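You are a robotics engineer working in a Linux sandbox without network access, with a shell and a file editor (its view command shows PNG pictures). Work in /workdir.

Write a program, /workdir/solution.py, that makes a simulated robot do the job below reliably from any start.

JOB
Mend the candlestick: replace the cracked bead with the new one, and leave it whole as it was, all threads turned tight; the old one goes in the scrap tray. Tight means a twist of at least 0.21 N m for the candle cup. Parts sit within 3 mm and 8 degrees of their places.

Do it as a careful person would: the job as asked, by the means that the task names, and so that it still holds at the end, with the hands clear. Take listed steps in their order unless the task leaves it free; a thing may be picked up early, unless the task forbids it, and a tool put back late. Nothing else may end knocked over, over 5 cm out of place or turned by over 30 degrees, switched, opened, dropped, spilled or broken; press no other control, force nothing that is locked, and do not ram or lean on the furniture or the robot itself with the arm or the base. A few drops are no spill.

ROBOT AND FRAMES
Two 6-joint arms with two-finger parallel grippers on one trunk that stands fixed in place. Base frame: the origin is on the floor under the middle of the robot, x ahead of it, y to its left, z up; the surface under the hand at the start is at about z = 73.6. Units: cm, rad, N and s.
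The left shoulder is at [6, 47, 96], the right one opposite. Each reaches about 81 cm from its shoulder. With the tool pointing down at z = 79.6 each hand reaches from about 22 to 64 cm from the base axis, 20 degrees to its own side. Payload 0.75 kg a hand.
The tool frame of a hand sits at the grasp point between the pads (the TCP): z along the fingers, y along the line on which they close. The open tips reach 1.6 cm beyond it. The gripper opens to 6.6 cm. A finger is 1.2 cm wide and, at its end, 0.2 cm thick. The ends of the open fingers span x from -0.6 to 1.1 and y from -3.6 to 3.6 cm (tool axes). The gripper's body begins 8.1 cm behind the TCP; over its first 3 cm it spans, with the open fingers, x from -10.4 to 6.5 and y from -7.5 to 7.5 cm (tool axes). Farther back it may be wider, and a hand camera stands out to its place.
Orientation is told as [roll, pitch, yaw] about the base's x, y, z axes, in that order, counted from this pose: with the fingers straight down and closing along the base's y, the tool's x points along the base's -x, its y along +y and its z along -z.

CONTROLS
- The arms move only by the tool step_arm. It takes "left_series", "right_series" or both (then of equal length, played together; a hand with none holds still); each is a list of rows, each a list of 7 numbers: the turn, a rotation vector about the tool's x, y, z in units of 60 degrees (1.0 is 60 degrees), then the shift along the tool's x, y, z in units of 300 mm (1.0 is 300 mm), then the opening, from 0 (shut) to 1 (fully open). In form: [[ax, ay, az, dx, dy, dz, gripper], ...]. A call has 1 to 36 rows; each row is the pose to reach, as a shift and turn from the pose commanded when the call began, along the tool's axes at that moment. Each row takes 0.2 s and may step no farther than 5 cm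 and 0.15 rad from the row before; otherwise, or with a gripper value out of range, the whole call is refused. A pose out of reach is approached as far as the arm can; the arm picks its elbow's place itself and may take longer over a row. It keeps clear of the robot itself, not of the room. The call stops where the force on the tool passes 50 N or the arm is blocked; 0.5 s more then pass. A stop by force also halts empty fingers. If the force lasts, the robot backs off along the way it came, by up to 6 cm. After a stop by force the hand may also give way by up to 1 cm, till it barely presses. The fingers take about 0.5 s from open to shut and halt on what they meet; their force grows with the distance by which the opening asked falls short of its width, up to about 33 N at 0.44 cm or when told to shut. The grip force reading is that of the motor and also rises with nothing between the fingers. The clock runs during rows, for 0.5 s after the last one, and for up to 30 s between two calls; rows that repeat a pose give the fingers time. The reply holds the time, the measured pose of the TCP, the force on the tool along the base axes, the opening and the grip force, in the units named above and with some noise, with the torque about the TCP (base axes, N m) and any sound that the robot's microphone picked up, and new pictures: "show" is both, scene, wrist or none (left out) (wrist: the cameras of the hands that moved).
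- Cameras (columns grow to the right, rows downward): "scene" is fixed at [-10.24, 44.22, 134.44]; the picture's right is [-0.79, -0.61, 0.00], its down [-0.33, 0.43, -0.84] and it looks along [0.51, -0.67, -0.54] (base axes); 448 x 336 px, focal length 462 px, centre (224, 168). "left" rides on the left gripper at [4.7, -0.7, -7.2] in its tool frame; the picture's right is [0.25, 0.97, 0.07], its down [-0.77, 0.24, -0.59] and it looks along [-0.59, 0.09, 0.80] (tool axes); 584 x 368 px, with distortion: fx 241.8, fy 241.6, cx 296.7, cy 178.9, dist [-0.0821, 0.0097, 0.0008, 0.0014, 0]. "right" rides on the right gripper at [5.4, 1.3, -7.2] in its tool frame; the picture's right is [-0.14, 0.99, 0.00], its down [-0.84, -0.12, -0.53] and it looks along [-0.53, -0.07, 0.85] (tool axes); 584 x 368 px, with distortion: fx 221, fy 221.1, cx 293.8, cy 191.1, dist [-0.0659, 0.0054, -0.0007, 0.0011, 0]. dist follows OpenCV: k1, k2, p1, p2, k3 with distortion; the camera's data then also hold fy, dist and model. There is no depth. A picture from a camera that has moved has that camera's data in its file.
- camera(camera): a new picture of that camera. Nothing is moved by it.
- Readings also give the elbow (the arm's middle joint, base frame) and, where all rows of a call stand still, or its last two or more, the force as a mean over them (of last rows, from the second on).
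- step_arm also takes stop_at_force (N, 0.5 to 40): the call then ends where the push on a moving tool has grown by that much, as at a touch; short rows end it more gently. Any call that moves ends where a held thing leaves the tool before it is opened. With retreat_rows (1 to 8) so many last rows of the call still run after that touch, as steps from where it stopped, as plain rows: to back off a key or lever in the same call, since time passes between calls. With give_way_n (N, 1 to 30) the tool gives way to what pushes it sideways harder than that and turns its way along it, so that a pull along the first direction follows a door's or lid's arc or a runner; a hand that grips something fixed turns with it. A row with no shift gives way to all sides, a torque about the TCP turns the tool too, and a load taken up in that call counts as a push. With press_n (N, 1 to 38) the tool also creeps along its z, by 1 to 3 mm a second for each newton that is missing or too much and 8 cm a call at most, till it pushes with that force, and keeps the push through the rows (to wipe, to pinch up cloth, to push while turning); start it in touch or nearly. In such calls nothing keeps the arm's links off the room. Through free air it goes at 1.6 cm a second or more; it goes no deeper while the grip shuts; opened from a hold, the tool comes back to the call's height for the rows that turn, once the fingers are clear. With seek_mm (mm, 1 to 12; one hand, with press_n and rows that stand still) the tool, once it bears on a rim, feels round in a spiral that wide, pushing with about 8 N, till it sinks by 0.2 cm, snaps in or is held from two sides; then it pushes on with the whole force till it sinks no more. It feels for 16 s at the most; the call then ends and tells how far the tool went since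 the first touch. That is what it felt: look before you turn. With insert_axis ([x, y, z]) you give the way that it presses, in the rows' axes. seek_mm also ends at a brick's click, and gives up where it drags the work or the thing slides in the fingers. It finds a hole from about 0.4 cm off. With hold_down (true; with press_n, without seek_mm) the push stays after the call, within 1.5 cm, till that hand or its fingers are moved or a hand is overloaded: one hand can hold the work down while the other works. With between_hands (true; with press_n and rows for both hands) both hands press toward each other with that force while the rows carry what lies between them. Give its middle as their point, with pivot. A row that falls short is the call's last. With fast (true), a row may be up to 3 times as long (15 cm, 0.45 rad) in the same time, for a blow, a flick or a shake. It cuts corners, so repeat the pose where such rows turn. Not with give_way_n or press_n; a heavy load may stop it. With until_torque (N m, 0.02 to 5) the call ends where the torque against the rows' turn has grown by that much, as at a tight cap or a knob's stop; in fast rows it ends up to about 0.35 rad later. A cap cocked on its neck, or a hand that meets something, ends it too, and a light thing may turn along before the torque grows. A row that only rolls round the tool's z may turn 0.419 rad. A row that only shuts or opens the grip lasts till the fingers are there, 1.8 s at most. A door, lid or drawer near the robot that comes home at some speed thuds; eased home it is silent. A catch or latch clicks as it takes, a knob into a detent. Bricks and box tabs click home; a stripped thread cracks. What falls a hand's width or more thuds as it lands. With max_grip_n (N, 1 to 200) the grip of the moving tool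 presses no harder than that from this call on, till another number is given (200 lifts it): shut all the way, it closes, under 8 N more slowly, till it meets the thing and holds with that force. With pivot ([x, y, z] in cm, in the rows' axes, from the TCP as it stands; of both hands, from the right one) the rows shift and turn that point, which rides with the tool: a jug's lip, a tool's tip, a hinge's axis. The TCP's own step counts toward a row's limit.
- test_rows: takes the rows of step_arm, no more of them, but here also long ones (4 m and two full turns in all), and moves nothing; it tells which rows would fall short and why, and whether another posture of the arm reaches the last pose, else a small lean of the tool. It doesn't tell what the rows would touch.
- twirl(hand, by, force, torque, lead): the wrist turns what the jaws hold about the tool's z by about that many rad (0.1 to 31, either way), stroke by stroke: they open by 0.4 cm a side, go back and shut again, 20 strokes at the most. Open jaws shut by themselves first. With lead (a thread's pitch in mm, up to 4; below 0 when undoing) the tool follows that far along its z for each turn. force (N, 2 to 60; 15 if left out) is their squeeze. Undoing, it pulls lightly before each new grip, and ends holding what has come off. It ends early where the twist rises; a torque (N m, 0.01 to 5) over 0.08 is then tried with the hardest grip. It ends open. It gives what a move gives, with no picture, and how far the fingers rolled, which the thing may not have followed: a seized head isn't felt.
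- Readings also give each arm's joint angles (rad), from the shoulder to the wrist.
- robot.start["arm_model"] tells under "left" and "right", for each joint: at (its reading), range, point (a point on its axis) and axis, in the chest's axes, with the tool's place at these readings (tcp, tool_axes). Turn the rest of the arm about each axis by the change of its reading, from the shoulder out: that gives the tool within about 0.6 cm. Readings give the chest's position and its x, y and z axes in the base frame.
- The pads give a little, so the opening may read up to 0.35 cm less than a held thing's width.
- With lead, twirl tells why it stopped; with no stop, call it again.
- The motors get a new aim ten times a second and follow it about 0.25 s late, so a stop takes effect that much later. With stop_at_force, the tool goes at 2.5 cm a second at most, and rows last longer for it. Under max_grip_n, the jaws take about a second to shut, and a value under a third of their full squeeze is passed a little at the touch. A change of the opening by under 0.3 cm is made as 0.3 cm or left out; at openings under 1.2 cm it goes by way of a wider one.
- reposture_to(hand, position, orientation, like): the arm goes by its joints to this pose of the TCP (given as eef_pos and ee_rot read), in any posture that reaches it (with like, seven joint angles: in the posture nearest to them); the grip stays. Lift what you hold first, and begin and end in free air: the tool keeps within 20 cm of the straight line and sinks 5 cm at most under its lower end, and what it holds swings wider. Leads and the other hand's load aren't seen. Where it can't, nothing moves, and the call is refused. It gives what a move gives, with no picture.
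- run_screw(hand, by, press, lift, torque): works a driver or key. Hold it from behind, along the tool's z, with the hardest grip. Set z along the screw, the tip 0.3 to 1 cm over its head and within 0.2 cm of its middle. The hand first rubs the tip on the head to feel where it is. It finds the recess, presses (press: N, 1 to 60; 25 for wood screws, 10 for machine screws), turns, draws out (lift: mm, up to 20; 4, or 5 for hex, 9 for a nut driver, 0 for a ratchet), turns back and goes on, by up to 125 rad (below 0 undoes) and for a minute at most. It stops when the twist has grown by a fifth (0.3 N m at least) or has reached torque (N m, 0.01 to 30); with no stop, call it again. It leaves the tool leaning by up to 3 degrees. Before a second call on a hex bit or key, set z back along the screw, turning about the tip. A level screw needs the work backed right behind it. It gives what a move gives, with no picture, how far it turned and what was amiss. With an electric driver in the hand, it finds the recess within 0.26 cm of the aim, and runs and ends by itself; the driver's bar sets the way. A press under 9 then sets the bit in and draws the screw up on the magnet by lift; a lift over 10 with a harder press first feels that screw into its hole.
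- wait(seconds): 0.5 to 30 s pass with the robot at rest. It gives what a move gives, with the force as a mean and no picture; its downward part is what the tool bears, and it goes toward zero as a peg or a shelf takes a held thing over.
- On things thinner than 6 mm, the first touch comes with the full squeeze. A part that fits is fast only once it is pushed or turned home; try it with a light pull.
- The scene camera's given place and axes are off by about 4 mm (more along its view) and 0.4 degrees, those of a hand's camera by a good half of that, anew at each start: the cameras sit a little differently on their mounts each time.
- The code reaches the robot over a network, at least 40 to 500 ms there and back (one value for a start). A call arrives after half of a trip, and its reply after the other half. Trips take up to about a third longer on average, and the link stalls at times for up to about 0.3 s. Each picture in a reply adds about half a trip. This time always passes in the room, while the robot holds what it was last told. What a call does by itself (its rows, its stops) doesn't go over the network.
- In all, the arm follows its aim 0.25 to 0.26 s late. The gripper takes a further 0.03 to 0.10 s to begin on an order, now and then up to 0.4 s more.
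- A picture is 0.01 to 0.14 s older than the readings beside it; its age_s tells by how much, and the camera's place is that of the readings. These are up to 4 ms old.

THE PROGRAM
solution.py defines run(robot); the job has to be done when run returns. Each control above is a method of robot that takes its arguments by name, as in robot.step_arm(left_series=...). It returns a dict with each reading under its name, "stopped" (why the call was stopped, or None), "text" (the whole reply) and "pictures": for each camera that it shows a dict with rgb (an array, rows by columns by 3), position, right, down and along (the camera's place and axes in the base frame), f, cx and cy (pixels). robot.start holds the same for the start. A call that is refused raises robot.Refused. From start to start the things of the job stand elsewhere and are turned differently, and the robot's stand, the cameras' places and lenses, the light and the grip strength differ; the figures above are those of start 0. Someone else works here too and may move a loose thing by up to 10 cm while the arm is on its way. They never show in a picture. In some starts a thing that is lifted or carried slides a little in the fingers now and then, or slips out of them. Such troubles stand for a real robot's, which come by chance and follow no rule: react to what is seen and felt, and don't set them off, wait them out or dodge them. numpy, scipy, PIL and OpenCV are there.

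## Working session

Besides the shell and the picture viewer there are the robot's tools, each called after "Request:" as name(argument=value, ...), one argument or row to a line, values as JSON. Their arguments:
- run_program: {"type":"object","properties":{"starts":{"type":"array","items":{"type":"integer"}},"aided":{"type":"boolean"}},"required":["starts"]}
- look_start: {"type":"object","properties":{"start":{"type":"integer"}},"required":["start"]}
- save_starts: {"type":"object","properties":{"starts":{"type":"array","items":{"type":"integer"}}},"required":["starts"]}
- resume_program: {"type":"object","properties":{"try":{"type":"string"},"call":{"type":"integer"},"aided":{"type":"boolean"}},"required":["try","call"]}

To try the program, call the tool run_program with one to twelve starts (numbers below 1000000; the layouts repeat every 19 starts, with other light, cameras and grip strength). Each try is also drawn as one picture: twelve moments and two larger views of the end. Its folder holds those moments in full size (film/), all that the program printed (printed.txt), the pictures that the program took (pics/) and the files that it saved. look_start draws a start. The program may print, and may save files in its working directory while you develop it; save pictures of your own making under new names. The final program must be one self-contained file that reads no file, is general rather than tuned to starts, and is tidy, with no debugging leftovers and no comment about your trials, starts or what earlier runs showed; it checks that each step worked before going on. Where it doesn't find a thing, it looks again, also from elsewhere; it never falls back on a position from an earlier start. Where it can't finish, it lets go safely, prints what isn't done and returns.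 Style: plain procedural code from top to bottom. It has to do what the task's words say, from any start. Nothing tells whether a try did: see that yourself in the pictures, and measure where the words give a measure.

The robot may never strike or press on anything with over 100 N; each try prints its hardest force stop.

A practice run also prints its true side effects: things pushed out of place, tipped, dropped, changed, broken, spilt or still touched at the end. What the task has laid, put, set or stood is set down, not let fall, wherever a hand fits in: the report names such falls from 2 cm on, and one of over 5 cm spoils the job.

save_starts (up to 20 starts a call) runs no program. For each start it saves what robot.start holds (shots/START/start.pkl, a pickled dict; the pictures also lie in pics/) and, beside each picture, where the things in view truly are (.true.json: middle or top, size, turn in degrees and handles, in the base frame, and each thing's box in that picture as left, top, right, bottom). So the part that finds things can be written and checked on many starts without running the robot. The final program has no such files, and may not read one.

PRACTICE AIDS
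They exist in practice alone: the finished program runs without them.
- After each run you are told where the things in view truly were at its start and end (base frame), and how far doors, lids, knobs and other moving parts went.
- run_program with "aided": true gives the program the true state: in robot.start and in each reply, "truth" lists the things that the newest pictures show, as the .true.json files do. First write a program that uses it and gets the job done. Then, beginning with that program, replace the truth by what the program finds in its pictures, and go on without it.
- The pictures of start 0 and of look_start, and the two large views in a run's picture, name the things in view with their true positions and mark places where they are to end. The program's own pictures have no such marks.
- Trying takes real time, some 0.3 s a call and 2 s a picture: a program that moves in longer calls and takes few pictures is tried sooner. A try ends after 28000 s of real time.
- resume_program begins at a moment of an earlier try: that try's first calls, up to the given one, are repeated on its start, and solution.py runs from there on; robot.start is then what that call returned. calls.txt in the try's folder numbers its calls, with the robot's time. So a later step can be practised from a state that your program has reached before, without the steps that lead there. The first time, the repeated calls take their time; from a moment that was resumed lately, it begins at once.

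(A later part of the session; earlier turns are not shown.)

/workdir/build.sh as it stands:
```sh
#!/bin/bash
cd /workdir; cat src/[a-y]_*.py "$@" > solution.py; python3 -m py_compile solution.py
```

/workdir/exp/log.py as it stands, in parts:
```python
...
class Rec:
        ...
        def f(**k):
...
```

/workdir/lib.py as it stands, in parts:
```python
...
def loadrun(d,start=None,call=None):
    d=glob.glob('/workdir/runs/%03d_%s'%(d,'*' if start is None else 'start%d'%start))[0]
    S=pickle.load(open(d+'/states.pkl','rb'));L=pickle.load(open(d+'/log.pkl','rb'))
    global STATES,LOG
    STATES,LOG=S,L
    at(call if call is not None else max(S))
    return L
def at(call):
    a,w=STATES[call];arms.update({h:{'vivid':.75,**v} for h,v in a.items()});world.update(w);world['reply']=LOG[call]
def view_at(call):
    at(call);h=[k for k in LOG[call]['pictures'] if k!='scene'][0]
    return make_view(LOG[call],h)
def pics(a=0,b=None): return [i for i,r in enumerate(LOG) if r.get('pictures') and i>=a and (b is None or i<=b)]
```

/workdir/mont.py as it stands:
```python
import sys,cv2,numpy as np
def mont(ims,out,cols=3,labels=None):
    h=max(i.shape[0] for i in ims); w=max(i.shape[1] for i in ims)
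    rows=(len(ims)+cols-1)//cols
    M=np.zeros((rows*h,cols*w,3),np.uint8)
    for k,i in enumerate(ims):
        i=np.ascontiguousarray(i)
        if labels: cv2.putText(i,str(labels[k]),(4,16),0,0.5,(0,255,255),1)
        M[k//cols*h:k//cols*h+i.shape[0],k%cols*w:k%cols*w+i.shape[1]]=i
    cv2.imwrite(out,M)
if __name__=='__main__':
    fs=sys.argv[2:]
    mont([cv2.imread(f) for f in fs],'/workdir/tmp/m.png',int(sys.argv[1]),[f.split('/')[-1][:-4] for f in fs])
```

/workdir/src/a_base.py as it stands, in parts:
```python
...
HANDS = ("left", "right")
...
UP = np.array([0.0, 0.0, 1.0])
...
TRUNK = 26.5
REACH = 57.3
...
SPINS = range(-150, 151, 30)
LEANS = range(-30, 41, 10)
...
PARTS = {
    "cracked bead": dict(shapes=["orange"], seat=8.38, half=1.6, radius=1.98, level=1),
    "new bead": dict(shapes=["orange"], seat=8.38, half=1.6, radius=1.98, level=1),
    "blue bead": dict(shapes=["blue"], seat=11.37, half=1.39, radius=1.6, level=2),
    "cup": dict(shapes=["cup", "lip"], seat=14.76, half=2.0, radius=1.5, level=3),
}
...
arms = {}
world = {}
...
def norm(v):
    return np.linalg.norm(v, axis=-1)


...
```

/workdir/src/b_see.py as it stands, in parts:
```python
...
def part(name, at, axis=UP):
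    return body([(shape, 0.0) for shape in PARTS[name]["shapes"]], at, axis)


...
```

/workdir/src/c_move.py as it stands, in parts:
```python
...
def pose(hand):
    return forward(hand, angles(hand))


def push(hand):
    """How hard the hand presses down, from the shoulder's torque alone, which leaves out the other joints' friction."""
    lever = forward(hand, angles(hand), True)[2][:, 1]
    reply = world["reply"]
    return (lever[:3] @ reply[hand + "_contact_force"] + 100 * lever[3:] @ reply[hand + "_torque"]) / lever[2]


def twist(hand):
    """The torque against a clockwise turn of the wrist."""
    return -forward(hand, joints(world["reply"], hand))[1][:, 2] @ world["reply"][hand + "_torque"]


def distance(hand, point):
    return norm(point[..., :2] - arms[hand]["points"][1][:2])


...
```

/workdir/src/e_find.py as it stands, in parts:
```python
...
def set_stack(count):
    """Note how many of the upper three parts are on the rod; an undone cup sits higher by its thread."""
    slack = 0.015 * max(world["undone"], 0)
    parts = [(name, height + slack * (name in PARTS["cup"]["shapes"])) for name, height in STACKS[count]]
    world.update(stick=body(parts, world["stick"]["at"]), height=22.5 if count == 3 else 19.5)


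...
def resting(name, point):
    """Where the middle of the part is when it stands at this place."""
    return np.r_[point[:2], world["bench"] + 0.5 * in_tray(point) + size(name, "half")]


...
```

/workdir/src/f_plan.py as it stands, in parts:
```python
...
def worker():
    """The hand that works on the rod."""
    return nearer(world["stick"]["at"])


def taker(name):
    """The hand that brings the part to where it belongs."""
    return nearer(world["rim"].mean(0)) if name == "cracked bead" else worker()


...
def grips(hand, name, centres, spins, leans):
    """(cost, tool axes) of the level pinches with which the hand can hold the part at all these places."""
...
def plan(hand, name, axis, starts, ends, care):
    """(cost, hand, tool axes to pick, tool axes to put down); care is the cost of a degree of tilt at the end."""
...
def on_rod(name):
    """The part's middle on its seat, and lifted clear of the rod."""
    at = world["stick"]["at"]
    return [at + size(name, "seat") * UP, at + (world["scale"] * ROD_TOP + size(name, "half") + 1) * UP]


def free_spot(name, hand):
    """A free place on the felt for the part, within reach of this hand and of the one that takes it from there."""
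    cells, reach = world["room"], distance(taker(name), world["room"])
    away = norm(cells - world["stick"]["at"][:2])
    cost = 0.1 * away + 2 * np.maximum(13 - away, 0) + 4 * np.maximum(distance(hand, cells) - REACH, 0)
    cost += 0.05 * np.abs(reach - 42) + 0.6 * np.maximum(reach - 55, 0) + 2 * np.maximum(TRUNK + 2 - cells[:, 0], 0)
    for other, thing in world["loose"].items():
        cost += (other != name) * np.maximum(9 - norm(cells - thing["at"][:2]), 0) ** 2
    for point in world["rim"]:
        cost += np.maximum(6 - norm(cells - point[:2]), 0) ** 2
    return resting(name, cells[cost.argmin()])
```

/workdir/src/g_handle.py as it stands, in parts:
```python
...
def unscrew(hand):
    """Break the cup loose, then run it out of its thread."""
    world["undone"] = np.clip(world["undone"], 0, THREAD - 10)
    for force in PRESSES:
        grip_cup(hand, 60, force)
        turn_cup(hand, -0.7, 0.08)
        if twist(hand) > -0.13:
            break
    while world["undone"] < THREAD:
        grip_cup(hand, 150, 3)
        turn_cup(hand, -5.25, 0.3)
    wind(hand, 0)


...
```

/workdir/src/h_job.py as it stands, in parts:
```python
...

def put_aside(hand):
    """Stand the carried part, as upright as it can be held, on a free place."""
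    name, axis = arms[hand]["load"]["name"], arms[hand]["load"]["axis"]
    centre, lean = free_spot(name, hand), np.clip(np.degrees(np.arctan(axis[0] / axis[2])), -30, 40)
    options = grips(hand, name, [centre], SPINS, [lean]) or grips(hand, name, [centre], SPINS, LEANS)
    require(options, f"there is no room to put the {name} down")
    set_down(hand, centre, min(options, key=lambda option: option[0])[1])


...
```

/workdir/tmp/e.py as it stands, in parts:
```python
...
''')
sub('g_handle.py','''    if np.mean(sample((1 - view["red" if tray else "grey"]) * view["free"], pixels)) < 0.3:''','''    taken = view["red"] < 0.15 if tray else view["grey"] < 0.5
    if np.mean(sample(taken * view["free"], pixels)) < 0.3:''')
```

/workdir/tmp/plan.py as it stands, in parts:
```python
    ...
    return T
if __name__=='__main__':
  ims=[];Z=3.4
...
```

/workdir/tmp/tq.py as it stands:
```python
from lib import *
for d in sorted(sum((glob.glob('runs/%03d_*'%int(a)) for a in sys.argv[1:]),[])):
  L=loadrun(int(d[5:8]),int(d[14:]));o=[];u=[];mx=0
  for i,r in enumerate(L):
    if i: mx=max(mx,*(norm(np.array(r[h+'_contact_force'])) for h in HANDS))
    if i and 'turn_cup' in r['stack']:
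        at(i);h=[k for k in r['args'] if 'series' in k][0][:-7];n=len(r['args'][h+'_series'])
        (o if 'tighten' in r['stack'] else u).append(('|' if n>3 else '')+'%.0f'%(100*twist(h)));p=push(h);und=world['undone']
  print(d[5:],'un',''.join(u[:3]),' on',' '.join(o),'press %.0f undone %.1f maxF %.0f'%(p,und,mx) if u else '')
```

Request:
run_program(
  starts=[2004,2010,2003,1098],
)

```text
start 2004: the program ran to its end; ended at 1240 s after 583 calls; force stops 0; side effects: none; picture: runs/035_start2004/film.png
truly, at the start (base frame, cm): candlestick foot middle [47.6, 8.5, 82.2], turned -27.0 degrees; brass spacer middle [47.6, 8.5, 78.9], turned -27.0 degrees; large blue bead middle [47.6, 8.5, 80.7], turned -27.0 degrees; new bead middle [40.1, 16.0, 77.2], turned -58.0 degrees; large blue bead middle [47.6, 8.5, 86.4], turned -27.0 degrees; candle cup middle [47.6, 8.5, 89.6], turned -27.0 degrees; cracked bead middle [47.6, 8.5, 83.6], turned -27.0 degrees; scrap tray top [52.1, -6.9, 76.0], turned 48.0 degrees; label middle [28.4, 29.8, 79.8], turned -50.0 degrees; label feeder middle [33.2, 33.8, 79.7], turned -50.0 degrees; mailer right inner wall middle [26.1, 39.4, 74.9], turned to -0.0 degrees (shut 90.0, open 0.0); repair board middle [46.9, 3.1, 75.2], turned -54.0 degrees; scrap tray middle [52.1, -6.9, 76.9], turned 48.0 degrees; mailer right wall top middle [23.6, 40.8, 74.9], turned to -0.0 degrees (shut 90.0, open 0.0); mailer right outer wall middle [21.1, 42.3, 74.9], turned to -0.0 degrees (shut 90.0, open 0.0); mailer right back ear middle [24.3, 49.3, 74.9], turned to 0.0 degrees (shut 90.0, open 0.0)
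truly, at the end (base frame, cm): candlestick foot middle [47.8, 8.8, 82.2], turned -123.0 degrees; brass spacer middle [47.8, 8.8, 78.9], turned -123.0 degrees; large blue bead middle [47.9, 8.9, 80.7], turned -123.0 degrees; new bead middle [47.8, 8.8, 83.5], turned 112.0 degrees; large blue bead middle [47.9, 8.8, 86.4], turned -34.0 degrees; candle cup middle [47.8, 8.8, 89.6], turned 151.0 degrees; cracked bead middle [51.9, -7.0, 77.6], turned -130.0 degrees; scrap tray top [52.1, -7.0, 76.0], turned 47.0 degrees; label feeder middle [33.2, 33.8, 79.7], turned -50.0 degrees; label middle [28.4, 29.8, 79.8], turned -50.0 degrees; mailer right inner wall middle [26.1, 39.4, 74.9], turned to -0.0 degrees (shut 90.0, open 0.0); mailer right wall top middle [23.6, 40.8, 74.9], turned to -0.0 degrees (shut 90.0, open 0.0); mailer right back ear middle [24.3, 49.3, 74.9], turned to 0.0 degrees (shut 90.0, open 0.0); mailer right outer wall middle [21.1, 42.3, 74.9], turned to -0.0 degrees (shut 90.0, open 0.0); mailer right lid wing middle [27.7, 56.6, 74.9], turned to 0.0 degrees (shut 90.0, open 0.0); mailer right front ear middle [16.6, 36.1, 74.9], turned to -0.0 degrees (shut 90.0, open 0.0)
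truly, parts that move: mailer right inner wall turns from 90 (shut) to 0 (open) degrees: -0 at the start, -0 to -0 on the way, -0 at the end; mailer right wall top turns from 90 (shut) to 0 (open) degrees: -0 at the start, -0 to -0 on the way, -0 at the end; mailer right outer wall turns from 90 (shut) to 0 (open) degrees: -0 at the start, -0 to -0 on the way, -0 at the end; mailer right back ear turns from 90 (shut) to 0 (open) degrees: 0 at the start, 0 to 0 on the way, 0 at the end; mailer right lid wing turns from 90 (shut) to 0 (open) degrees: 0 at the start, 0 to 0 on the way, 0 at the end; mailer right front ear turns from 90 (shut) to 0 (open) degrees: -0 at the start, -0 to -0 on the way, -0 at the end; mailer back wall turns from 90 (shut) to 0 (open) degrees: -0 at the start, -0 to -0 on the way, -0 at the end
Trying to screw the cup on tight: the cup slipped out of the fingers.
The candlestick is mended.
real 1065 cpu 23

start 2010: the program ran to its end; ended at 1110 s after 524 calls; force stops 0; side effects: none; picture: runs/035_start2010/film.png
truly, at the start (base frame, cm): candlestick foot middle [38.8, -4.7, 80.7], turned -86.0 degrees; brass spacer middle [38.8, -4.7, 77.3], turned -86.0 degrees; large blue bead middle [38.8, -4.7, 79.2], turned -86.0 degrees; new bead middle [40.3, 6.6, 75.4], turned -78.0 degrees; large blue bead middle [38.8, -4.7, 85.1], turned -86.0 degrees; candle cup middle [38.8, -4.7, 88.5], turned -86.0 degrees; cracked bead middle [38.8, -4.7, 82.1], turned -86.0 degrees; scrap tray top [45.7, -17.1, 74.2], turned -101.0 degrees; label middle [39.1, 19.6, 78.0], turned -91.0 degrees; label feeder middle [45.3, 19.5, 77.9], turned -91.0 degrees; scrap tray middle [45.7, -17.1, 75.2], turned -101.0 degrees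; repair board middle [41.9, -11.6, 73.4], turned -89.0 degrees; mailer right inner wall middle [43.8, 34.4, 73.1], turned to -0.0 degrees (shut 90.0, open 0.0); mailer right front ear middle [34.1, 37.0, 73.1], turned to -0.0 degrees (shut 90.0, open 0.0); candlestick leaflet middle [71.9, -16.5, 86.3], turned -92.0 degrees; mailer right wall top middle [42.6, 37.0, 73.1], turned to -0.0 degrees (shut 90.0, open 0.0)
truly, at the end (base frame, cm): candlestick foot middle [39.5, -3.9, 80.7], turned -90.0 degrees; brass spacer middle [39.5, -4.0, 77.3], turned -90.0 degrees; large blue bead middle [39.5, -3.9, 79.2], turned -84.0 degrees; new bead middle [39.5, -3.9, 82.1], turned -162.0 degrees; large blue bead middle [39.5, -3.9, 85.1], turned 179.0 degrees; candle cup middle [39.5, -3.9, 88.5], turned -83.0 degrees; cracked bead middle [46.2, -16.9, 75.8], turned -127.0 degrees; scrap tray top [46.2, -16.5, 74.2], turned -101.0 degrees; mailer right outer wall middle [41.3, 39.6, 73.1], turned to -0.0 degrees (shut 90.0, open 0.0); mailer middle [36.3, 49.8, 73.1], turned -64.0 degrees; mailer front wall middle [29.4, 46.4, 73.1], turned to 0.0 degrees (shut 90.0, open 0.0); mailer right back ear middle [47.8, 43.6, 73.1], turned to 0.0 degrees (shut 90.0, open 0.0); mailer back wall middle [43.4, 53.2, 73.1], turned to -0.0 degrees (shut 90.0, open 0.0); label middle [39.1, 19.6, 78.0], turned -91.0 degrees; mailer right lid wing middle [54.7, 47.9, 73.1], turned to 0.0 degrees (shut 90.0, open 0.0); mailer lid middle [50.3, 56.6, 73.1], turned to -0.0 degrees (shut 90.0, open 0.0)
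truly, parts that move: mailer right inner wall turns from 90 (shut) to 0 (open) degrees: -0 at the start, -0 to -0 on the way, -0 at the end; mailer right front ear turns from 90 (shut) to 0 (open) degrees: -0 at the start, -0 to -0 on the way, -0 at the end; mailer right wall top turns from 90 (shut) to 0 (open) degrees: -0 at the start, -0 to -0 on the way, -0 at the end; mailer right outer wall turns from 90 (shut) to 0 (open) degrees: -0 at the start, -0 to -0 on the way, -0 at the end; mailer front wall turns from 90 (shut) to 0 (open) degrees: 0 at the start, 0 to 0 on the way, 0 at the end; mailer right back ear turns from 90 (shut) to 0 (open) degrees: 0 at the start, 0 to 0 on the way, 0 at the end; mailer back wall turns from 90 (shut) to 0 (open) degrees: -0 at the start, -0 to -0 on the way, -0 at the end; mailer right lid wing turns from 90 (shut) to 0 (open) degrees: 0 at the start, 0 to 0 on the way, 0 at the end
Trying to thread the blue bead: the blue bead isn't where it lay.
The candlestick is mended.
real 918 cpu 34

start 2003: the program ran to its end; ended at 1389 s after 677 calls; force stops 0; side effects: none; picture: runs/035_start2003/film.png
truly, at the start (base frame, cm): candlestick foot middle [42.0, -0.8, 81.2], turned -69.0 degrees; brass spacer middle [42.0, -0.8, 77.8], turned -69.0 degrees; large blue bead middle [42.0, -0.8, 79.6], turned -69.0 degrees; new bead middle [36.7, 8.3, 75.9], turned -37.0 degrees; large blue bead middle [42.0, -0.8, 85.6], turned -69.0 degrees; candle cup middle [42.0, -0.8, 88.9], turned -69.0 degrees; cracked bead middle [42.0, -0.8, 82.6], turned -69.0 degrees; scrap tray top [57.6, 4.6, 74.7], turned -61.0 degrees; label middle [28.0, 24.3, 78.5], turned -45.0 degrees; label feeder middle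 [32.4, 28.7, 78.4], turned -45.0 degrees; mailer right inner wall middle [18.0, 23.1, 73.6], turned to -0.0 degrees (shut 90.0, open 0.0); mailer right wall top middle [16.1, 25.2, 73.6], turned to -0.0 degrees (shut 90.0, open 0.0); repair board middle [49.7, -1.5, 73.9], turned -40.0 degrees; mailer right outer wall middle [14.1, 27.4, 73.6], turned to -0.0 degrees (shut 90.0, open 0.0); mailer right back ear middle [19.2, 33.1, 73.6], turned to 0.0 degrees (shut 90.0, open 0.0); scrap tray middle [57.6, 4.6, 75.6], turned -61.0 degrees
truly, at the end (base frame, cm): candlestick foot middle [40.8, -1.8, 81.2], turned 138.0 degrees; brass spacer middle [40.9, -1.8, 77.8], turned 138.0 degrees; large blue bead middle [40.8, -1.8, 79.6], turned 137.0 degrees; new bead middle [40.8, -1.8, 82.6], turned -86.0 degrees; large blue bead middle [40.8, -1.9, 85.6], turned -74.0 degrees; candle cup middle [40.8, -1.8, 88.9], turned -24.0 degrees; cracked bead middle [57.9, 4.7, 76.3], turned -107.0 degrees; scrap tray top [57.7, 4.7, 74.7], turned -61.0 degrees; label feeder middle [32.4, 28.7, 78.4], turned -45.0 degrees; label middle [28.0, 24.3, 78.5], turned -45.0 degrees; candlestick leaflet middle [64.9, 27.5, 86.7], turned -46.0 degrees; mailer right inner wall middle [18.0, 23.1, 73.6], turned to -0.0 degrees (shut 90.0, open 0.0); mailer right wall top middle [16.1, 25.2, 73.6], turned to -0.0 degrees (shut 90.0, open 0.0); mailer right outer wall middle [14.1, 27.4, 73.6], turned to -0.0 degrees (shut 90.0, open 0.0)
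truly, parts that move: mailer right inner wall turns from 90 (shut) to 0 (open) degrees: -0 at the start, -0 to -0 on the way, -0 at the end; mailer right wall top turns from 90 (shut) to 0 (open) degrees: -0 at the start, -0 to -0 on the way, -0 at the end; mailer right outer wall turns from 90 (shut) to 0 (open) degrees: -0 at the start, -0 to -0 on the way, -0 at the end; mailer right back ear turns from 90 (shut) to 0 (open) degrees: 0 at the start, 0 to 0 on the way, 0 at the end; mailer right lid wing turns from 90 (shut) to 0 (open) degrees: 0 at the start, 0 to 0 on the way, 0 at the end; mailer tuck flap turns from 90 (shut) to 0 (open) degrees: -0 at the start, -0 to -0 on the way, -0 at the end; mailer lid turns from 90 (shut) to 0 (open) degrees: -0 at the start, -0 to -0 on the way, -0 at the end; mailer back wall turns from 90 (shut) to 0 (open) degrees: -0 at the start, -0 to -0 on the way, -0 at the end
Trying to unscrew the cup: the cup doesn't come off the rod.
Trying to thread the blue bead: the blue bead isn't where it lay.
The candlestick is mended.
real 1243 cpu 25

start 1098: the program ran to its end; ended at 1101 s after 516 calls; force stops 0; side effects: none; picture: runs/035_start1098/film.png
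truly, at the start (base frame, cm): candlestick foot middle [38.8, -4.7, 80.7], turned -86.0 degrees; brass spacer middle [38.8, -4.7, 77.3], turned -86.0 degrees; large blue bead middle [38.8, -4.7, 79.2], turned -86.0 degrees; new bead middle [40.3, 6.6, 75.4], turned -78.0 degrees; large blue bead middle [38.8, -4.7, 85.1], turned -86.0 degrees; candle cup middle [38.8, -4.7, 88.5], turned -86.0 degrees; cracked bead middle [38.8, -4.7, 82.1], turned -86.0 degrees; scrap tray top [45.7, -17.1, 74.2], turned -101.0 degrees; label middle [39.1, 19.6, 78.0], turned -91.0 degrees; label feeder middle [45.3, 19.5, 77.9], turned -91.0 degrees; repair board middle [41.9, -11.6, 73.4], turned -89.0 degrees; scrap tray middle [45.7, -17.1, 75.2], turned -101.0 degrees; mailer right inner wall middle [43.8, 34.4, 73.1], turned to -0.0 degrees (shut 90.0, open 0.0); mailer right front ear middle [34.1, 37.0, 73.1], turned to -0.0 degrees (shut 90.0, open 0.0); mailer right wall top middle [42.6, 37.0, 73.1], turned to -0.0 degrees (shut 90.0, open 0.0); mailer right outer wall middle [41.3, 39.6, 73.1], turned to -0.0 degrees (shut 90.0, open 0.0)
truly, at the end (base frame, cm): candlestick foot middle [39.3, -4.5, 80.7], turned -86.0 degrees; brass spacer middle [39.3, -4.4, 77.3], turned -86.0 degrees; large blue bead middle [39.3, -4.4, 79.2], turned -86.0 degrees; new bead middle [39.3, -4.4, 82.1], turned -98.0 degrees; large blue bead middle [39.3, -4.4, 85.1], turned -86.0 degrees; candle cup middle [39.3, -4.5, 88.5], turned -110.0 degrees; cracked bead middle [46.0, -16.9, 75.8], turned -126.0 degrees; scrap tray top [45.8, -17.0, 74.2], turned -101.0 degrees; label middle [39.1, 19.6, 78.0], turned -91.0 degrees; label feeder middle [45.3, 19.5, 77.9], turned -91.0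 degrees; scrap tray middle [45.8, -17.0, 75.2], turned -101.0 degrees; mailer leaflet middle [74.6, 47.4, 86.3], turned -91.0 degrees; repair board middle [41.9, -11.5, 73.4], turned -89.0 degrees
truly, parts that move: mailer right inner wall turns from 90 (shut) to 0 (open) degrees: -0 at the start, -0 to -0 on the way, -0 at the end; mailer right front ear turns from 90 (shut) to 0 (open) degrees: -0 at the start, -0 to -0 on the way, -0 at the end; mailer right wall top turns from 90 (shut) to 0 (open) degrees: -0 at the start, -0 to -0 on the way, -0 at the end; mailer right outer wall turns from 90 (shut) to 0 (open) degrees: -0 at the start, -0 to -0 on the way, -0 at the end; mailer front wall turns from 90 (shut) to 0 (open) degrees: 0 at the start, 0 to 0 on the way, 0 at the end; mailer right lid wing turns from 90 (shut) to 0 (open) degrees: 0 at the start, 0 to 0 on the way, 0 at the end; mailer left outer wall turns from 90 (shut) to 0 (open) degrees: -0 at the start, -0 to -0 on the way, -0 at the end; mailer left back ear turns from 90 (shut) to 0 (open) degrees: 0 at the start, 0 to 0 on the way, 0 at the end
Trying to thread the new bead: the new bead isn't where it lay.
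The candlestick is mended.
real 914 cpu 25
```

```bash
cd /workdir && python3 tmp/tq.py 35; grep -E "cracked|tray|slipped|cup" runs/035_start2004/notes.txt | cut -c1-200; echo; head -24 runs/035_start2003/notes.txt | cut -c1-160; cat tmp/pu.py
```

```text
035_start1098 un |-7|-5|1  on |4 |6 |7 |6 |-21 17 27 28 37 45 press 11 undone 4.8 maxF 18
035_start2003 un |-7|2|-6  on |3 |5 |3 |1 |3 |-9 16 24 32 30 40 press 11 undone -0.1 maxF 19
035_start2004 un |-6|-3|-2  on |4 |-3 |1 |6 |-0 |-18 20 21 21 20 28 31 30 30 32 27 28 25 28 30 28 36 press 19 undone 0.4 maxF 20
035_start2010 un |-2|-4|-6  on |1 |6 |5 |5 |-21 29 29 37 37 press 7 undone 4.8 maxF 15
31 find_tray () -> [52.1  -6.9  78.43]
131 lift_off (left,cup) -> None
144 take_off (cup) -> None
154 find_part (cup) -> <[34.49  9.24 77.66]  m0.94>
199 plan (left,cracked bead,[0. 0. 1.],([47.34  8.8  83.55],[47.34  8.8  91.18]),([52.1  -6.9  77.74]),0.30) -> (inf,left,None,None)
199 plan (right,cracked bead,[0. 0. 1.],([47.34  8.8  83.55],[47.34  8.8  91.18]),([52.1  -6.9  77.74]),0.30) -> (inf,right,None,None)
223 lift_off (left,cracked bead) -> None
235 take_off (cracked bead) -> None
243 find_tray () -> [52.   -6.8  78.43]
253 find_part (cracked bead) -> <[28.92 11.89 77.23]  m0.85>
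263 find_part (cracked bead) -> <[28.95 11.86 77.21]  m0.84>
263 plan (right,cracked bead,[ 0. -0.  1.],([28.95 11.86 77.21]),([52.   -6.8  77.74]),0.15) -> (29.26,right,R(az129,lean30),R(az11,lean20))
263 plan (left,cracked bead,[ 0. -0.  1.],([28.95 11.86 77.21]),([28.8  12.   77.24]),0.80) -> (2.39,left,R(az-27,lean-10),R(az-27,lean-10))
263 plan (right,cracked bead,[ 0. -0.  1.],([28.95 11.86 77.21]),([41.6  -5.2  77.24]),0.80) -> (27.11,right,R(az129,lean30),R(az140,lean30))
277 pick_up (left,cracked bead,R(az-27,lean-10)) -> None
297 find_part (cracked bead) -> <[28.84 12.01 77.18]  m0.87>
297 plan (right,cracked bead,[ 0. -0.  1.],([28.84 12.01 77.18]),([52.   -6.8  77.74]),0.15) -> (27.06,right,R(az129,lean30),R(az11,lean20))
314 pick_up (right,cracked bead,R(az129,lean30)) -> None
333 find_tray () -> [52.1  -6.9  78.43]
342 find_part (cracked bead) -> <[51.87 -6.75 77.48]  m0.94>
342 scrap (cracked bead) -> None
448 find_part (cup) -> <[34.52  9.19 77.63]  m0.92>
448 plan (left,cup,[-0. -0.  1.],([34.52  9.19 77.63]),([47.11  9.12 89.79],[47.11  9.12 91.77]),5) -> (2.72,left,R(az-173,lean10),R(az-43,lean10))
460 pick_up (left,cup,R(az-173,lean10)) -> None
466 thread FAILED the cup slipped out of the fingers
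466 put_on FAILED the cup slipped out of the fingers
466 screw_on FAILED the cup slipped out of the fingers
471 put_on (cup) -> None
582 screw_on (cup) -> None

23 calibrate  -> None
23 survey  -> None
30 find_tray () -> [57.55  4.49 77.29]
41 find_part (new bead) -> <[36.68  8.17 76.05]  m0.85>
45 find_stick () -> 3
71 draw_nearer (right,True) -> None
74 find_stick () -> 3
171 unscrew (right) -> None
178 lower (right,[41.56 -2.28 89.52],R(az51,lean-1)) -> -0.04
181 lift_off FAILED the cup doesn't come off the rod
181 take_off FAILED the cup doesn't come off the rod
184 find_stick () -> 3
232 unscrew (right) -> None
237 lift_off (right,cup) -> None
245 lower (right,[ 50.   -12.4   76.56],R(az8,lean-1)) -> -0.07
248 set_down (right,[ 50.   -12.4   76.56],R(az8,lean-1)) -> None
248 take_off (cup) -> None
257 find_part (cup) -> <[ 49.66 -12.53  76.47]  m0.90>
259 find_stick () -> 2
276 lift_off (right,blue bead) -> None
285 lower (right,[30.4   4.   75.96],R(az34,lean-0)) -> -0.26
288 set_down (right,[30.4   4.   75.96],R(az34,lean-0)) -> None
288 take_off (blue bead) -> None
299 find_part (blue bead) -> <[30.22  3.7  75.76]  m0.88>
from lib import *
L=loadrun(int(sys.argv[1]),int(sys.argv[2]));a,b=int(sys.argv[3]),int(sys.argv[4])
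for i in range(a,min(b,len(L)-1)+1):
    at(i);r=L[i];h=[k for k in r['args'] if 'series' in k][0][:-7]
    print(i,'/'.join(r['stack'][1:-1])[-50:].ljust(50),h[0],pose(h)[0],'push %.1f'%push(h),np.array(r[h+'_contact_force']),np.array(r[h+'_torque']),'lag',((arms[h]['aim']-joints(r,h))*1000).round(),'w %.2f'%r[h+'_width'])
```

```bash
cd /workdir && python3 - <<'E'
from lib import *
import lib
L=loadrun(35,2003)
for i in range(74,240):
    r=L[i]
    if 'turn_cup' in r['stack']:
        at(i-1);p0=push('right');t0=twist('right');at(i);print(i,'push %.1f -> %.1f twist %.2f -> %.2f'%(p0,push('right'),t0,twist('right')),'z %.2f'%pose('right')[0][2],'undone %.1f'%world['undone'],r['right_width'],r['right_finger_force'])
P=[c for c in pics(78,178)]
ims=[]
for c in P[:12]:
    v=view_at(c);ims.append(cv2.resize(v['rgb'][40:280,150:450,::-1].astype(np.uint8),None,fx=1.3,fy=1.3))
mont(ims,'tmp/o.png',4,P)
E
```

```text
99 push 9.5 -> -0.6 twist 0.03 -> -0.07 z 88.79 undone 0.7 2.86 32.8
111 push 4.7 -> 0.4 twist -0.03 -> 0.02 z 89.31 undone 5.9 2.93 32.5
120 push 3.4 -> 12.1 twist -0.03 -> -0.06 z 88.87 undone 11.2 2.86 32.8
134 push 4.7 -> 11.9 twist 0.05 -> -0.00 z 88.93 undone 16.4 2.9 33.0
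147 push 9.2 -> 4.8 twist -0.02 -> 0.04 z 89.02 undone 21.6 2.88 33.3
154 push 6.0 -> 3.5 twist -0.02 -> -0.02 z 89.17 undone 26.9 2.86 32.8
165 push 3.4 -> 12.6 twist -0.03 -> -0.02 z 89.15 undone 31.0 2.88 32.8
209 push 13.6 -> 18.1 twist 0.02 -> -0.01 z 89.16 undone 21.7 2.88 33.3
219 push 5.4 -> 10.5 twist -0.03 -> -0.02 z 89.25 undone 26.9 2.86 33.2
228 push 13.0 -> 13.6 twist -0.03 -> -0.03 z 89.37 undone 31.0 2.91 33.4
```

View /workdir/tmp/o.png

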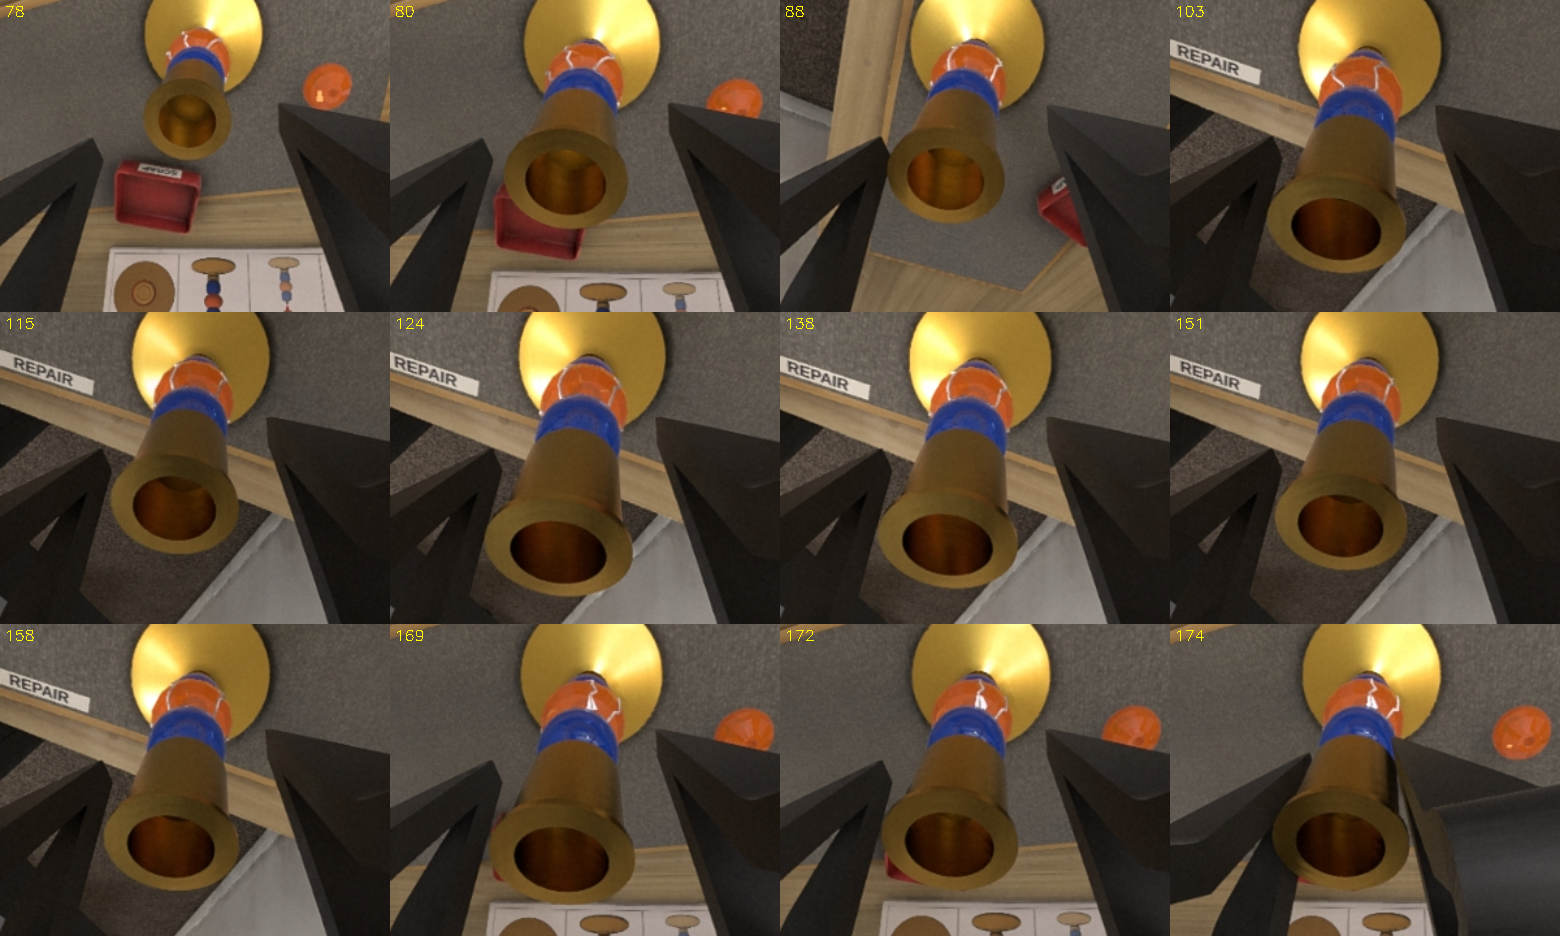

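```bash
cd /workdir && cat > tmp/room.py <<'E'
from lib import *
def plot(extra=()):
    im=np.full((480,560,3),255,np.uint8);P=lambda p:(int(280-p[1]*8),int(600-p[0]*8))
    for c in world['room']: cv2.circle(im,P(c),2,(200,200,200),-1)
    cv2.polylines(im,[np.array([P(p[0]) for p in world['board']])],True,(0,0,0))
    for p in world['rim']: cv2.circle(im,P(p),2,(0,0,255),-1)
    cv2.circle(im,P(world['stick']['at']),38,(0,160,200),2)
    for h in HANDS: cv2.circle(im,P(arms[h]['points'][1]),int(REACH*8),(0,160,0),1)
    for n,t in world['loose'].items(): cv2.circle(im,P(t['at']),14,(255,0,0),1);cv2.putText(im,n[:4],P(t['at']),0,.45,(255,0,0))
    for n,t in extra: cv2.circle(im,P(t),14,(255,0,255),2);cv2.putText(im,n[:4],P(t),0,.45,(255,0,255))
    return im
if __name__=='__main__':
    ims=[]
    for r,s in[(35,2004),(32,1054),(22,123),(23,130)]:
        L=loadrun(r,s);c=[i for i,x in enumerate(L) if 'scrap' in x.get('stack',[])][0];at(c);ims.append(plot())
    mont(ims,'tmp/o.png',2)
E
python3 - < tmp/room.py; python3 - <<'E'
from lib import *
for d in sorted(glob.glob('runs/02[23]_*')+glob.glob('runs/03[25]_*')):
    L=loadrun(int(d[5:8]),int(d.split('start')[1]))
    i=[i for i,x in enumerate(L) if 'turn_cup' in x.get('stack',[])][0];h=[k for k in L[i]['args'] if 'series' in k][0][:-7]
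    at(i-1);p0=push(h);at(i);print(d[14:],'%.0f>%.0f %.2f;'%(p0,push(h),twist(h)),end=' ')
E
```

```text
114 10>13 -0.02; 115 10>16 -0.03; 116 13>13 -0.03; 117 10>6 -0.04; 118 12>18 -0.02; 119 11>16 -0.04; 120 10>11 -0.04; 122 12>4 -0.01; 123 17>17 -0.06; 124 11>8 -0.05; 129 12>13 -0.05; 131 12>12 -0.04; 117 11>13 -0.03; 121 11>12 -0.04; 125 11>18 -0.01; 126 11>14 -0.02; 127 12>17 -0.02; Traceback (most recent call last):
  File "<stdin>", line 4, in <module>
IndexError: list index out of range
```

View /workdir/tmp/o.png

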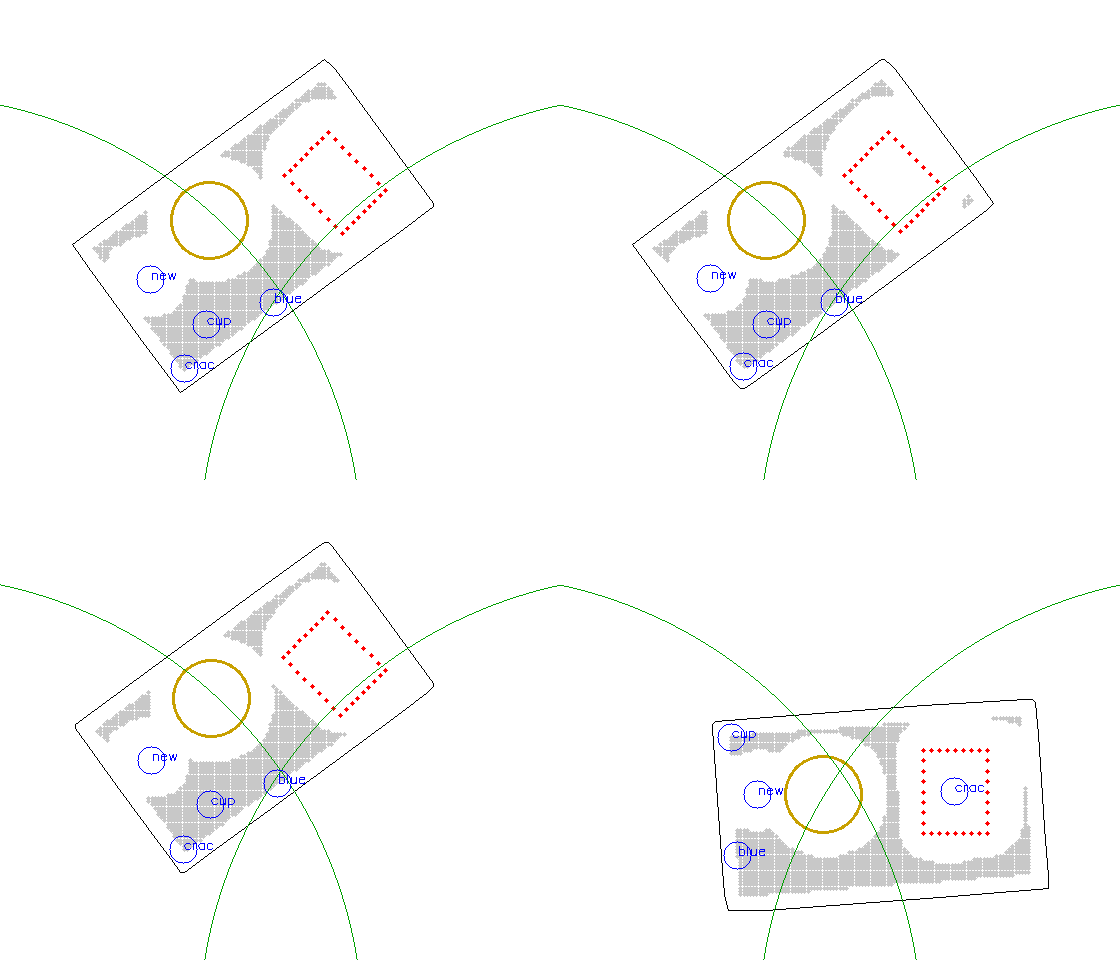

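```bash
cd /workdir && cp src/f_plan.py tmp/f_old.py && python3 - <<'E'
from tmp.ed import *
fn('f_plan.py','free_spot','''def free_spot(name, hand):
    """A free place on the felt for the part, within reach of this hand and of the one that takes it from there.
    Where the cracked bead may have to change hands, a place is kept free for that."""
    cells, reach = world["room"], distance(taker(name), world["room"])
    away = norm(cells - world["stick"]["at"][:2])
    cost = 0.1 * away + 2 * np.maximum(13 - away, 0) + 4 * np.maximum(distance(hand, cells) - REACH, 0)
    cost += 0.05 * np.abs(reach - 42) + 0.6 * np.maximum(reach - 55, 0) + 2 * np.maximum(TRUNK + 2 - cells[:, 0], 0)
    taken = [thing["at"] for other, thing in world["loose"].items() if other != name]
    if taker(name) != taker("cracked bead") and "cracked bead" not in world["loose"]:
        taken.append(free_spot("cracked bead", worker()))
    for point, clearance in [(point, 9) for point in taken] + [(point, 6) for point in world["rim"]]:
        cost += np.maximum(clearance - norm(cells - point[:2]), 0) ** 2
    best, lowest = None, np.inf
    while cost.min() < lowest:
        spot, total = resting(name, cells[cost.argmin()]), cost.min()
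        for user in {hand, taker(name)}:
            total += max(min((grip[0] for grip in grips(user, name, [spot], SPINS, LEANS)), default=40) - 2, 0)
        if total < lowest:
            best, lowest = spot, total
        cost[norm(cells - spot[:2]) < 1.5] = np.inf
    return best
''')
sub('h_job.py','''        if twist(hand) > -0.13:
''','''        if twist(hand) > -0.13 and push(hand) > force / 2:
''') if 'twist(hand) > -0.13' in open('src/h_job.py').read() else sub('g_handle.py','''        if twist(hand) > -0.13:
''','''        if twist(hand) > -0.13 and push(hand) > force / 2:
''')
E
tail -32 src/f_plan.py | head -5; cat > tmp/fs.py <<'E'
exec(open('tmp/room.py').read().split("if __name__")[0])
import lib,re
old=re.search(r'def free_spot.*',open('tmp/f_old.py').read(),re.S).group(0).replace('free_spot','old_spot');exec(old,lib.__dict__)
ims=[];seen=set()
for d in sorted(glob.glob('runs/03[25]_*'))[::-1]+sorted(glob.glob('runs/02[23]_*')):
    s=int(d.split('start')[1])
    if s%19 in seen and s%19!=9: continue
    seen.add(s%19);L=loadrun(int(d[5:8]),s)
    c=[i for i,x in enumerate(L) if 'put_aside' in x.get('stack',[])]
    if not c: continue
    out=[]
    for f in(lib.old_spot,free_spot):
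        at(c[0]-1);world['loose']=dict(world['loose']);t=time.time()
        for n in('cup','blue bead','cracked bead'):
            set_stack(PARTS[n]['level']-1);world['loose'][n]=part(n,f(n,worker()))
        t=time.time()-t
        if f is free_spot and s%19 in(9,16,10,8): ims.append(plot())
        r=[]
        for n in('cracked bead','new bead','blue bead','cup'):
            p=world['loose'][n]['at'];ends=[resting(n,world['rim'].mean(0))] if n[1]=='r' else on_rod(n)
            r.append('%5.1f,%5.1f:%4.1f'%(*p[:2],plan(taker(n),n,UP,[p],ends,.15 if n[1]=='r' else 5)[0]));world['loose'].pop(n)
        out.append(' '.join(r))
    print('L%2d'%(s%19),out[0],'|',out[1] if out[1]!=out[0] else 'same','%.1fs'%t)
mont(ims[:4],'tmp/o.png',2)
E
python3 - < tmp/fs.py
```

```text
    return best


def on_rod(name):
    """The part's middle on its seat, and lifted clear of the rod."""
L15  45.2,-28.4: 1.0  40.4,  6.8: inf  36.8,-25.6: 0.5  35.2,-16.8: 0.5 | same 0.1s
L 9  28.8, 12.0:26.3  40.1, 16.2: 2.5  37.2,  0.8: 2.4  34.4,  9.2: 2.4 |  38.0, -0.4: 8.2  40.1, 16.2: 2.5  44.0, 23.2: 2.7  34.4,  9.2: 2.4 0.1s
L 8  56.0,-17.6: inf  36.7,  8.2: 8.2  30.4,  4.0: 3.5  50.0,-12.4: 3.1 |  30.4,  4.0:15.7  36.7,  8.2: 8.2  56.0,-17.6: 3.9  50.0,-12.4: 3.1 0.1s
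L12  28.8,-30.4: 1.4  36.4,  2.5: 2.3  28.0,-16.8: 1.1  28.4,  0.0: 0.4 | same 0.0s
L17  41.2,-25.6: 1.3  42.7,  5.1: 6.3  31.6, -4.4: 1.8  36.4,-18.0: 1.6 | same 0.1s
L13  33.2,-29.2: 0.6  35.1,  1.5: 0.7  28.8,-14.8: 0.6  35.6,-20.4: 0.3 | same 0.0s
L 0  40.4,-12.0: 1.6  33.1,  9.5: 4.9  26.4,  4.0: 0.9  28.4,-10.4: 0.8 | same 0.0s
L 5  28.0, -3.2: 0.6  33.3,  3.4: 1.7  43.2,-20.8: 1.3  28.8,-16.0: 0.1 | same 0.1s
L 9  28.8, 12.0:24.8  40.0, 16.2: 2.5  36.8,  0.8: 2.2  34.4,  9.2: 2.4 |  38.0, -0.4: 7.6  40.0, 16.2: 2.5  43.6, 22.8: 2.7  34.4,  9.2: 2.4 0.1s
L 7  26.8, -3.6: 0.8  31.7,  3.2: 0.9  26.8,-22.4: 0.7  39.2, -0.4: 1.9 | same 0.0s
L 9  29.2, 12.0:30.3  40.1, 16.2: 2.5  37.2,  0.8: 2.4  34.4,  9.2: 2.5 |  38.0, -0.4: 8.4  40.1, 16.2: 2.5  44.0, 23.2: 2.7  34.4,  9.2: 2.5 0.1s
L 1  32.8,  5.6:11.3  33.4, 22.5: 0.7  38.0, -0.4: 2.2  28.4, 11.6: 0.4 |  38.0, -0.4:10.4  33.4, 22.5: 1.0  40.4, 24.0: 1.1  28.4, 11.6: 0.4 0.1s
L 2  27.2,-30.0: 1.3  34.1,  3.6: 2.7  43.2,-17.2: 0.9  28.8,-16.8: 0.1 | same 0.1s
L 3  30.8, -2.4: 7.1  63.3, -3.8: inf  33.6,-24.8: 1.1  42.4,-25.2: 0.3 | same 0.0s
L 4  43.6, -9.6: 3.0  44.2,  6.5: inf  38.0,-22.8: 2.9  36.0,-14.0: 2.5 | same 0.1s
L 6  54.8,  7.6: inf  45.0, 19.1: 2.6  38.4, 16.4: 3.4  52.0, 24.8: 2.2 |  58.0,  7.6:19.1  45.0, 19.1: 2.6  38.4, 16.4: 3.4  52.0, 24.8: 2.2 0.4s
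L 9  28.8, 12.0:21.8  40.0, 16.0: 2.5  37.2,  0.4: 2.3  34.4,  8.8: 2.4 |  37.6, -0.4: 7.3  40.0, 16.0: 2.5  43.6, 22.8: 2.7  34.4,  8.8: 2.4 0.1s
L10  28.8, -2.4: 3.9  33.2,  5.1: 3.5  32.0,-24.0: 0.2  41.6,-24.8: 0.4 | same 0.1s
L11  29.6,-16.8: 1.1  37.4,  0.2: 0.9  50.0,-19.6: 1.1  28.8, -5.2: 0.4 | same 0.0s
L16  26.8, -6.4: 1.0  35.7, 10.3: 5.9  28.0, 12.8: 1.1  42.8, 13.6: 0.8 | same 0.1s
L18  28.8, -0.4: 1.5  38.3,  0.8: 2.4  46.0,-20.0: 0.9  31.2,-20.4: 0.3 | same 0.1s
```

```bash
cd /workdir && tail -c 200 src/f_plan.py | cat -A | tail -5; ./build.sh exp/log.py && awk 'length>120' src/*.py; grep -n -B3 "^# -----" solution.py | head -50
```

```text
            best, lowest = spot, total$
        cost[norm(cells - spot[:2]) < 1.5] = np.inf$
    return best$
$
$
54-        raise RuntimeError(trouble)
55-
56-
57:# ---------------------------------------------------------------- geometry
--
143-            aim=joints(start, hand), lead=LEAD, grip=1.0, load=None, parked=False)
144-
145-
146:# ---------------------------------------------------------------- pictures
--
260-    arm["eye"] = arm["eye"] + arm["eye_axes"] @ error
261-
262-
263:# ---------------------------------------------------------------- outlines
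--
386-    return [centres[i] for i in 1 + np.argsort(-stats[1:, 4]) if stats[i, 4] >= smallest]
387-
388-
389:# ---------------------------------------------------------------- motion
--
547-    cross_to(hand, tcp, tool)
548-
549-
550:# ---------------------------------------------------------------- survey
--
696-    world["room"] = GRID[cv2.distanceTransform(felt, cv2.DIST_L2, 5) > 5]
697-
698-
699:# ---------------------------------------------------------------- finding things
--
875-    raise RuntimeError(f"the {name} isn't to be seen")
876-
877-
878:# ---------------------------------------------------------------- choosing grips
--
988-    return best
989-
990-
991:# ---------------------------------------------------------------- handling
--
1139-    raise RuntimeError(f"the {name} doesn't go on the rod")
1140-
1141-
1142:# ---------------------------------------------------------------- the cup's thread
--
1204-    raise RuntimeError("the cup doesn't come tight")
1205-
1206-
1207:# ---------------------------------------------------------------- the steps of the job
```

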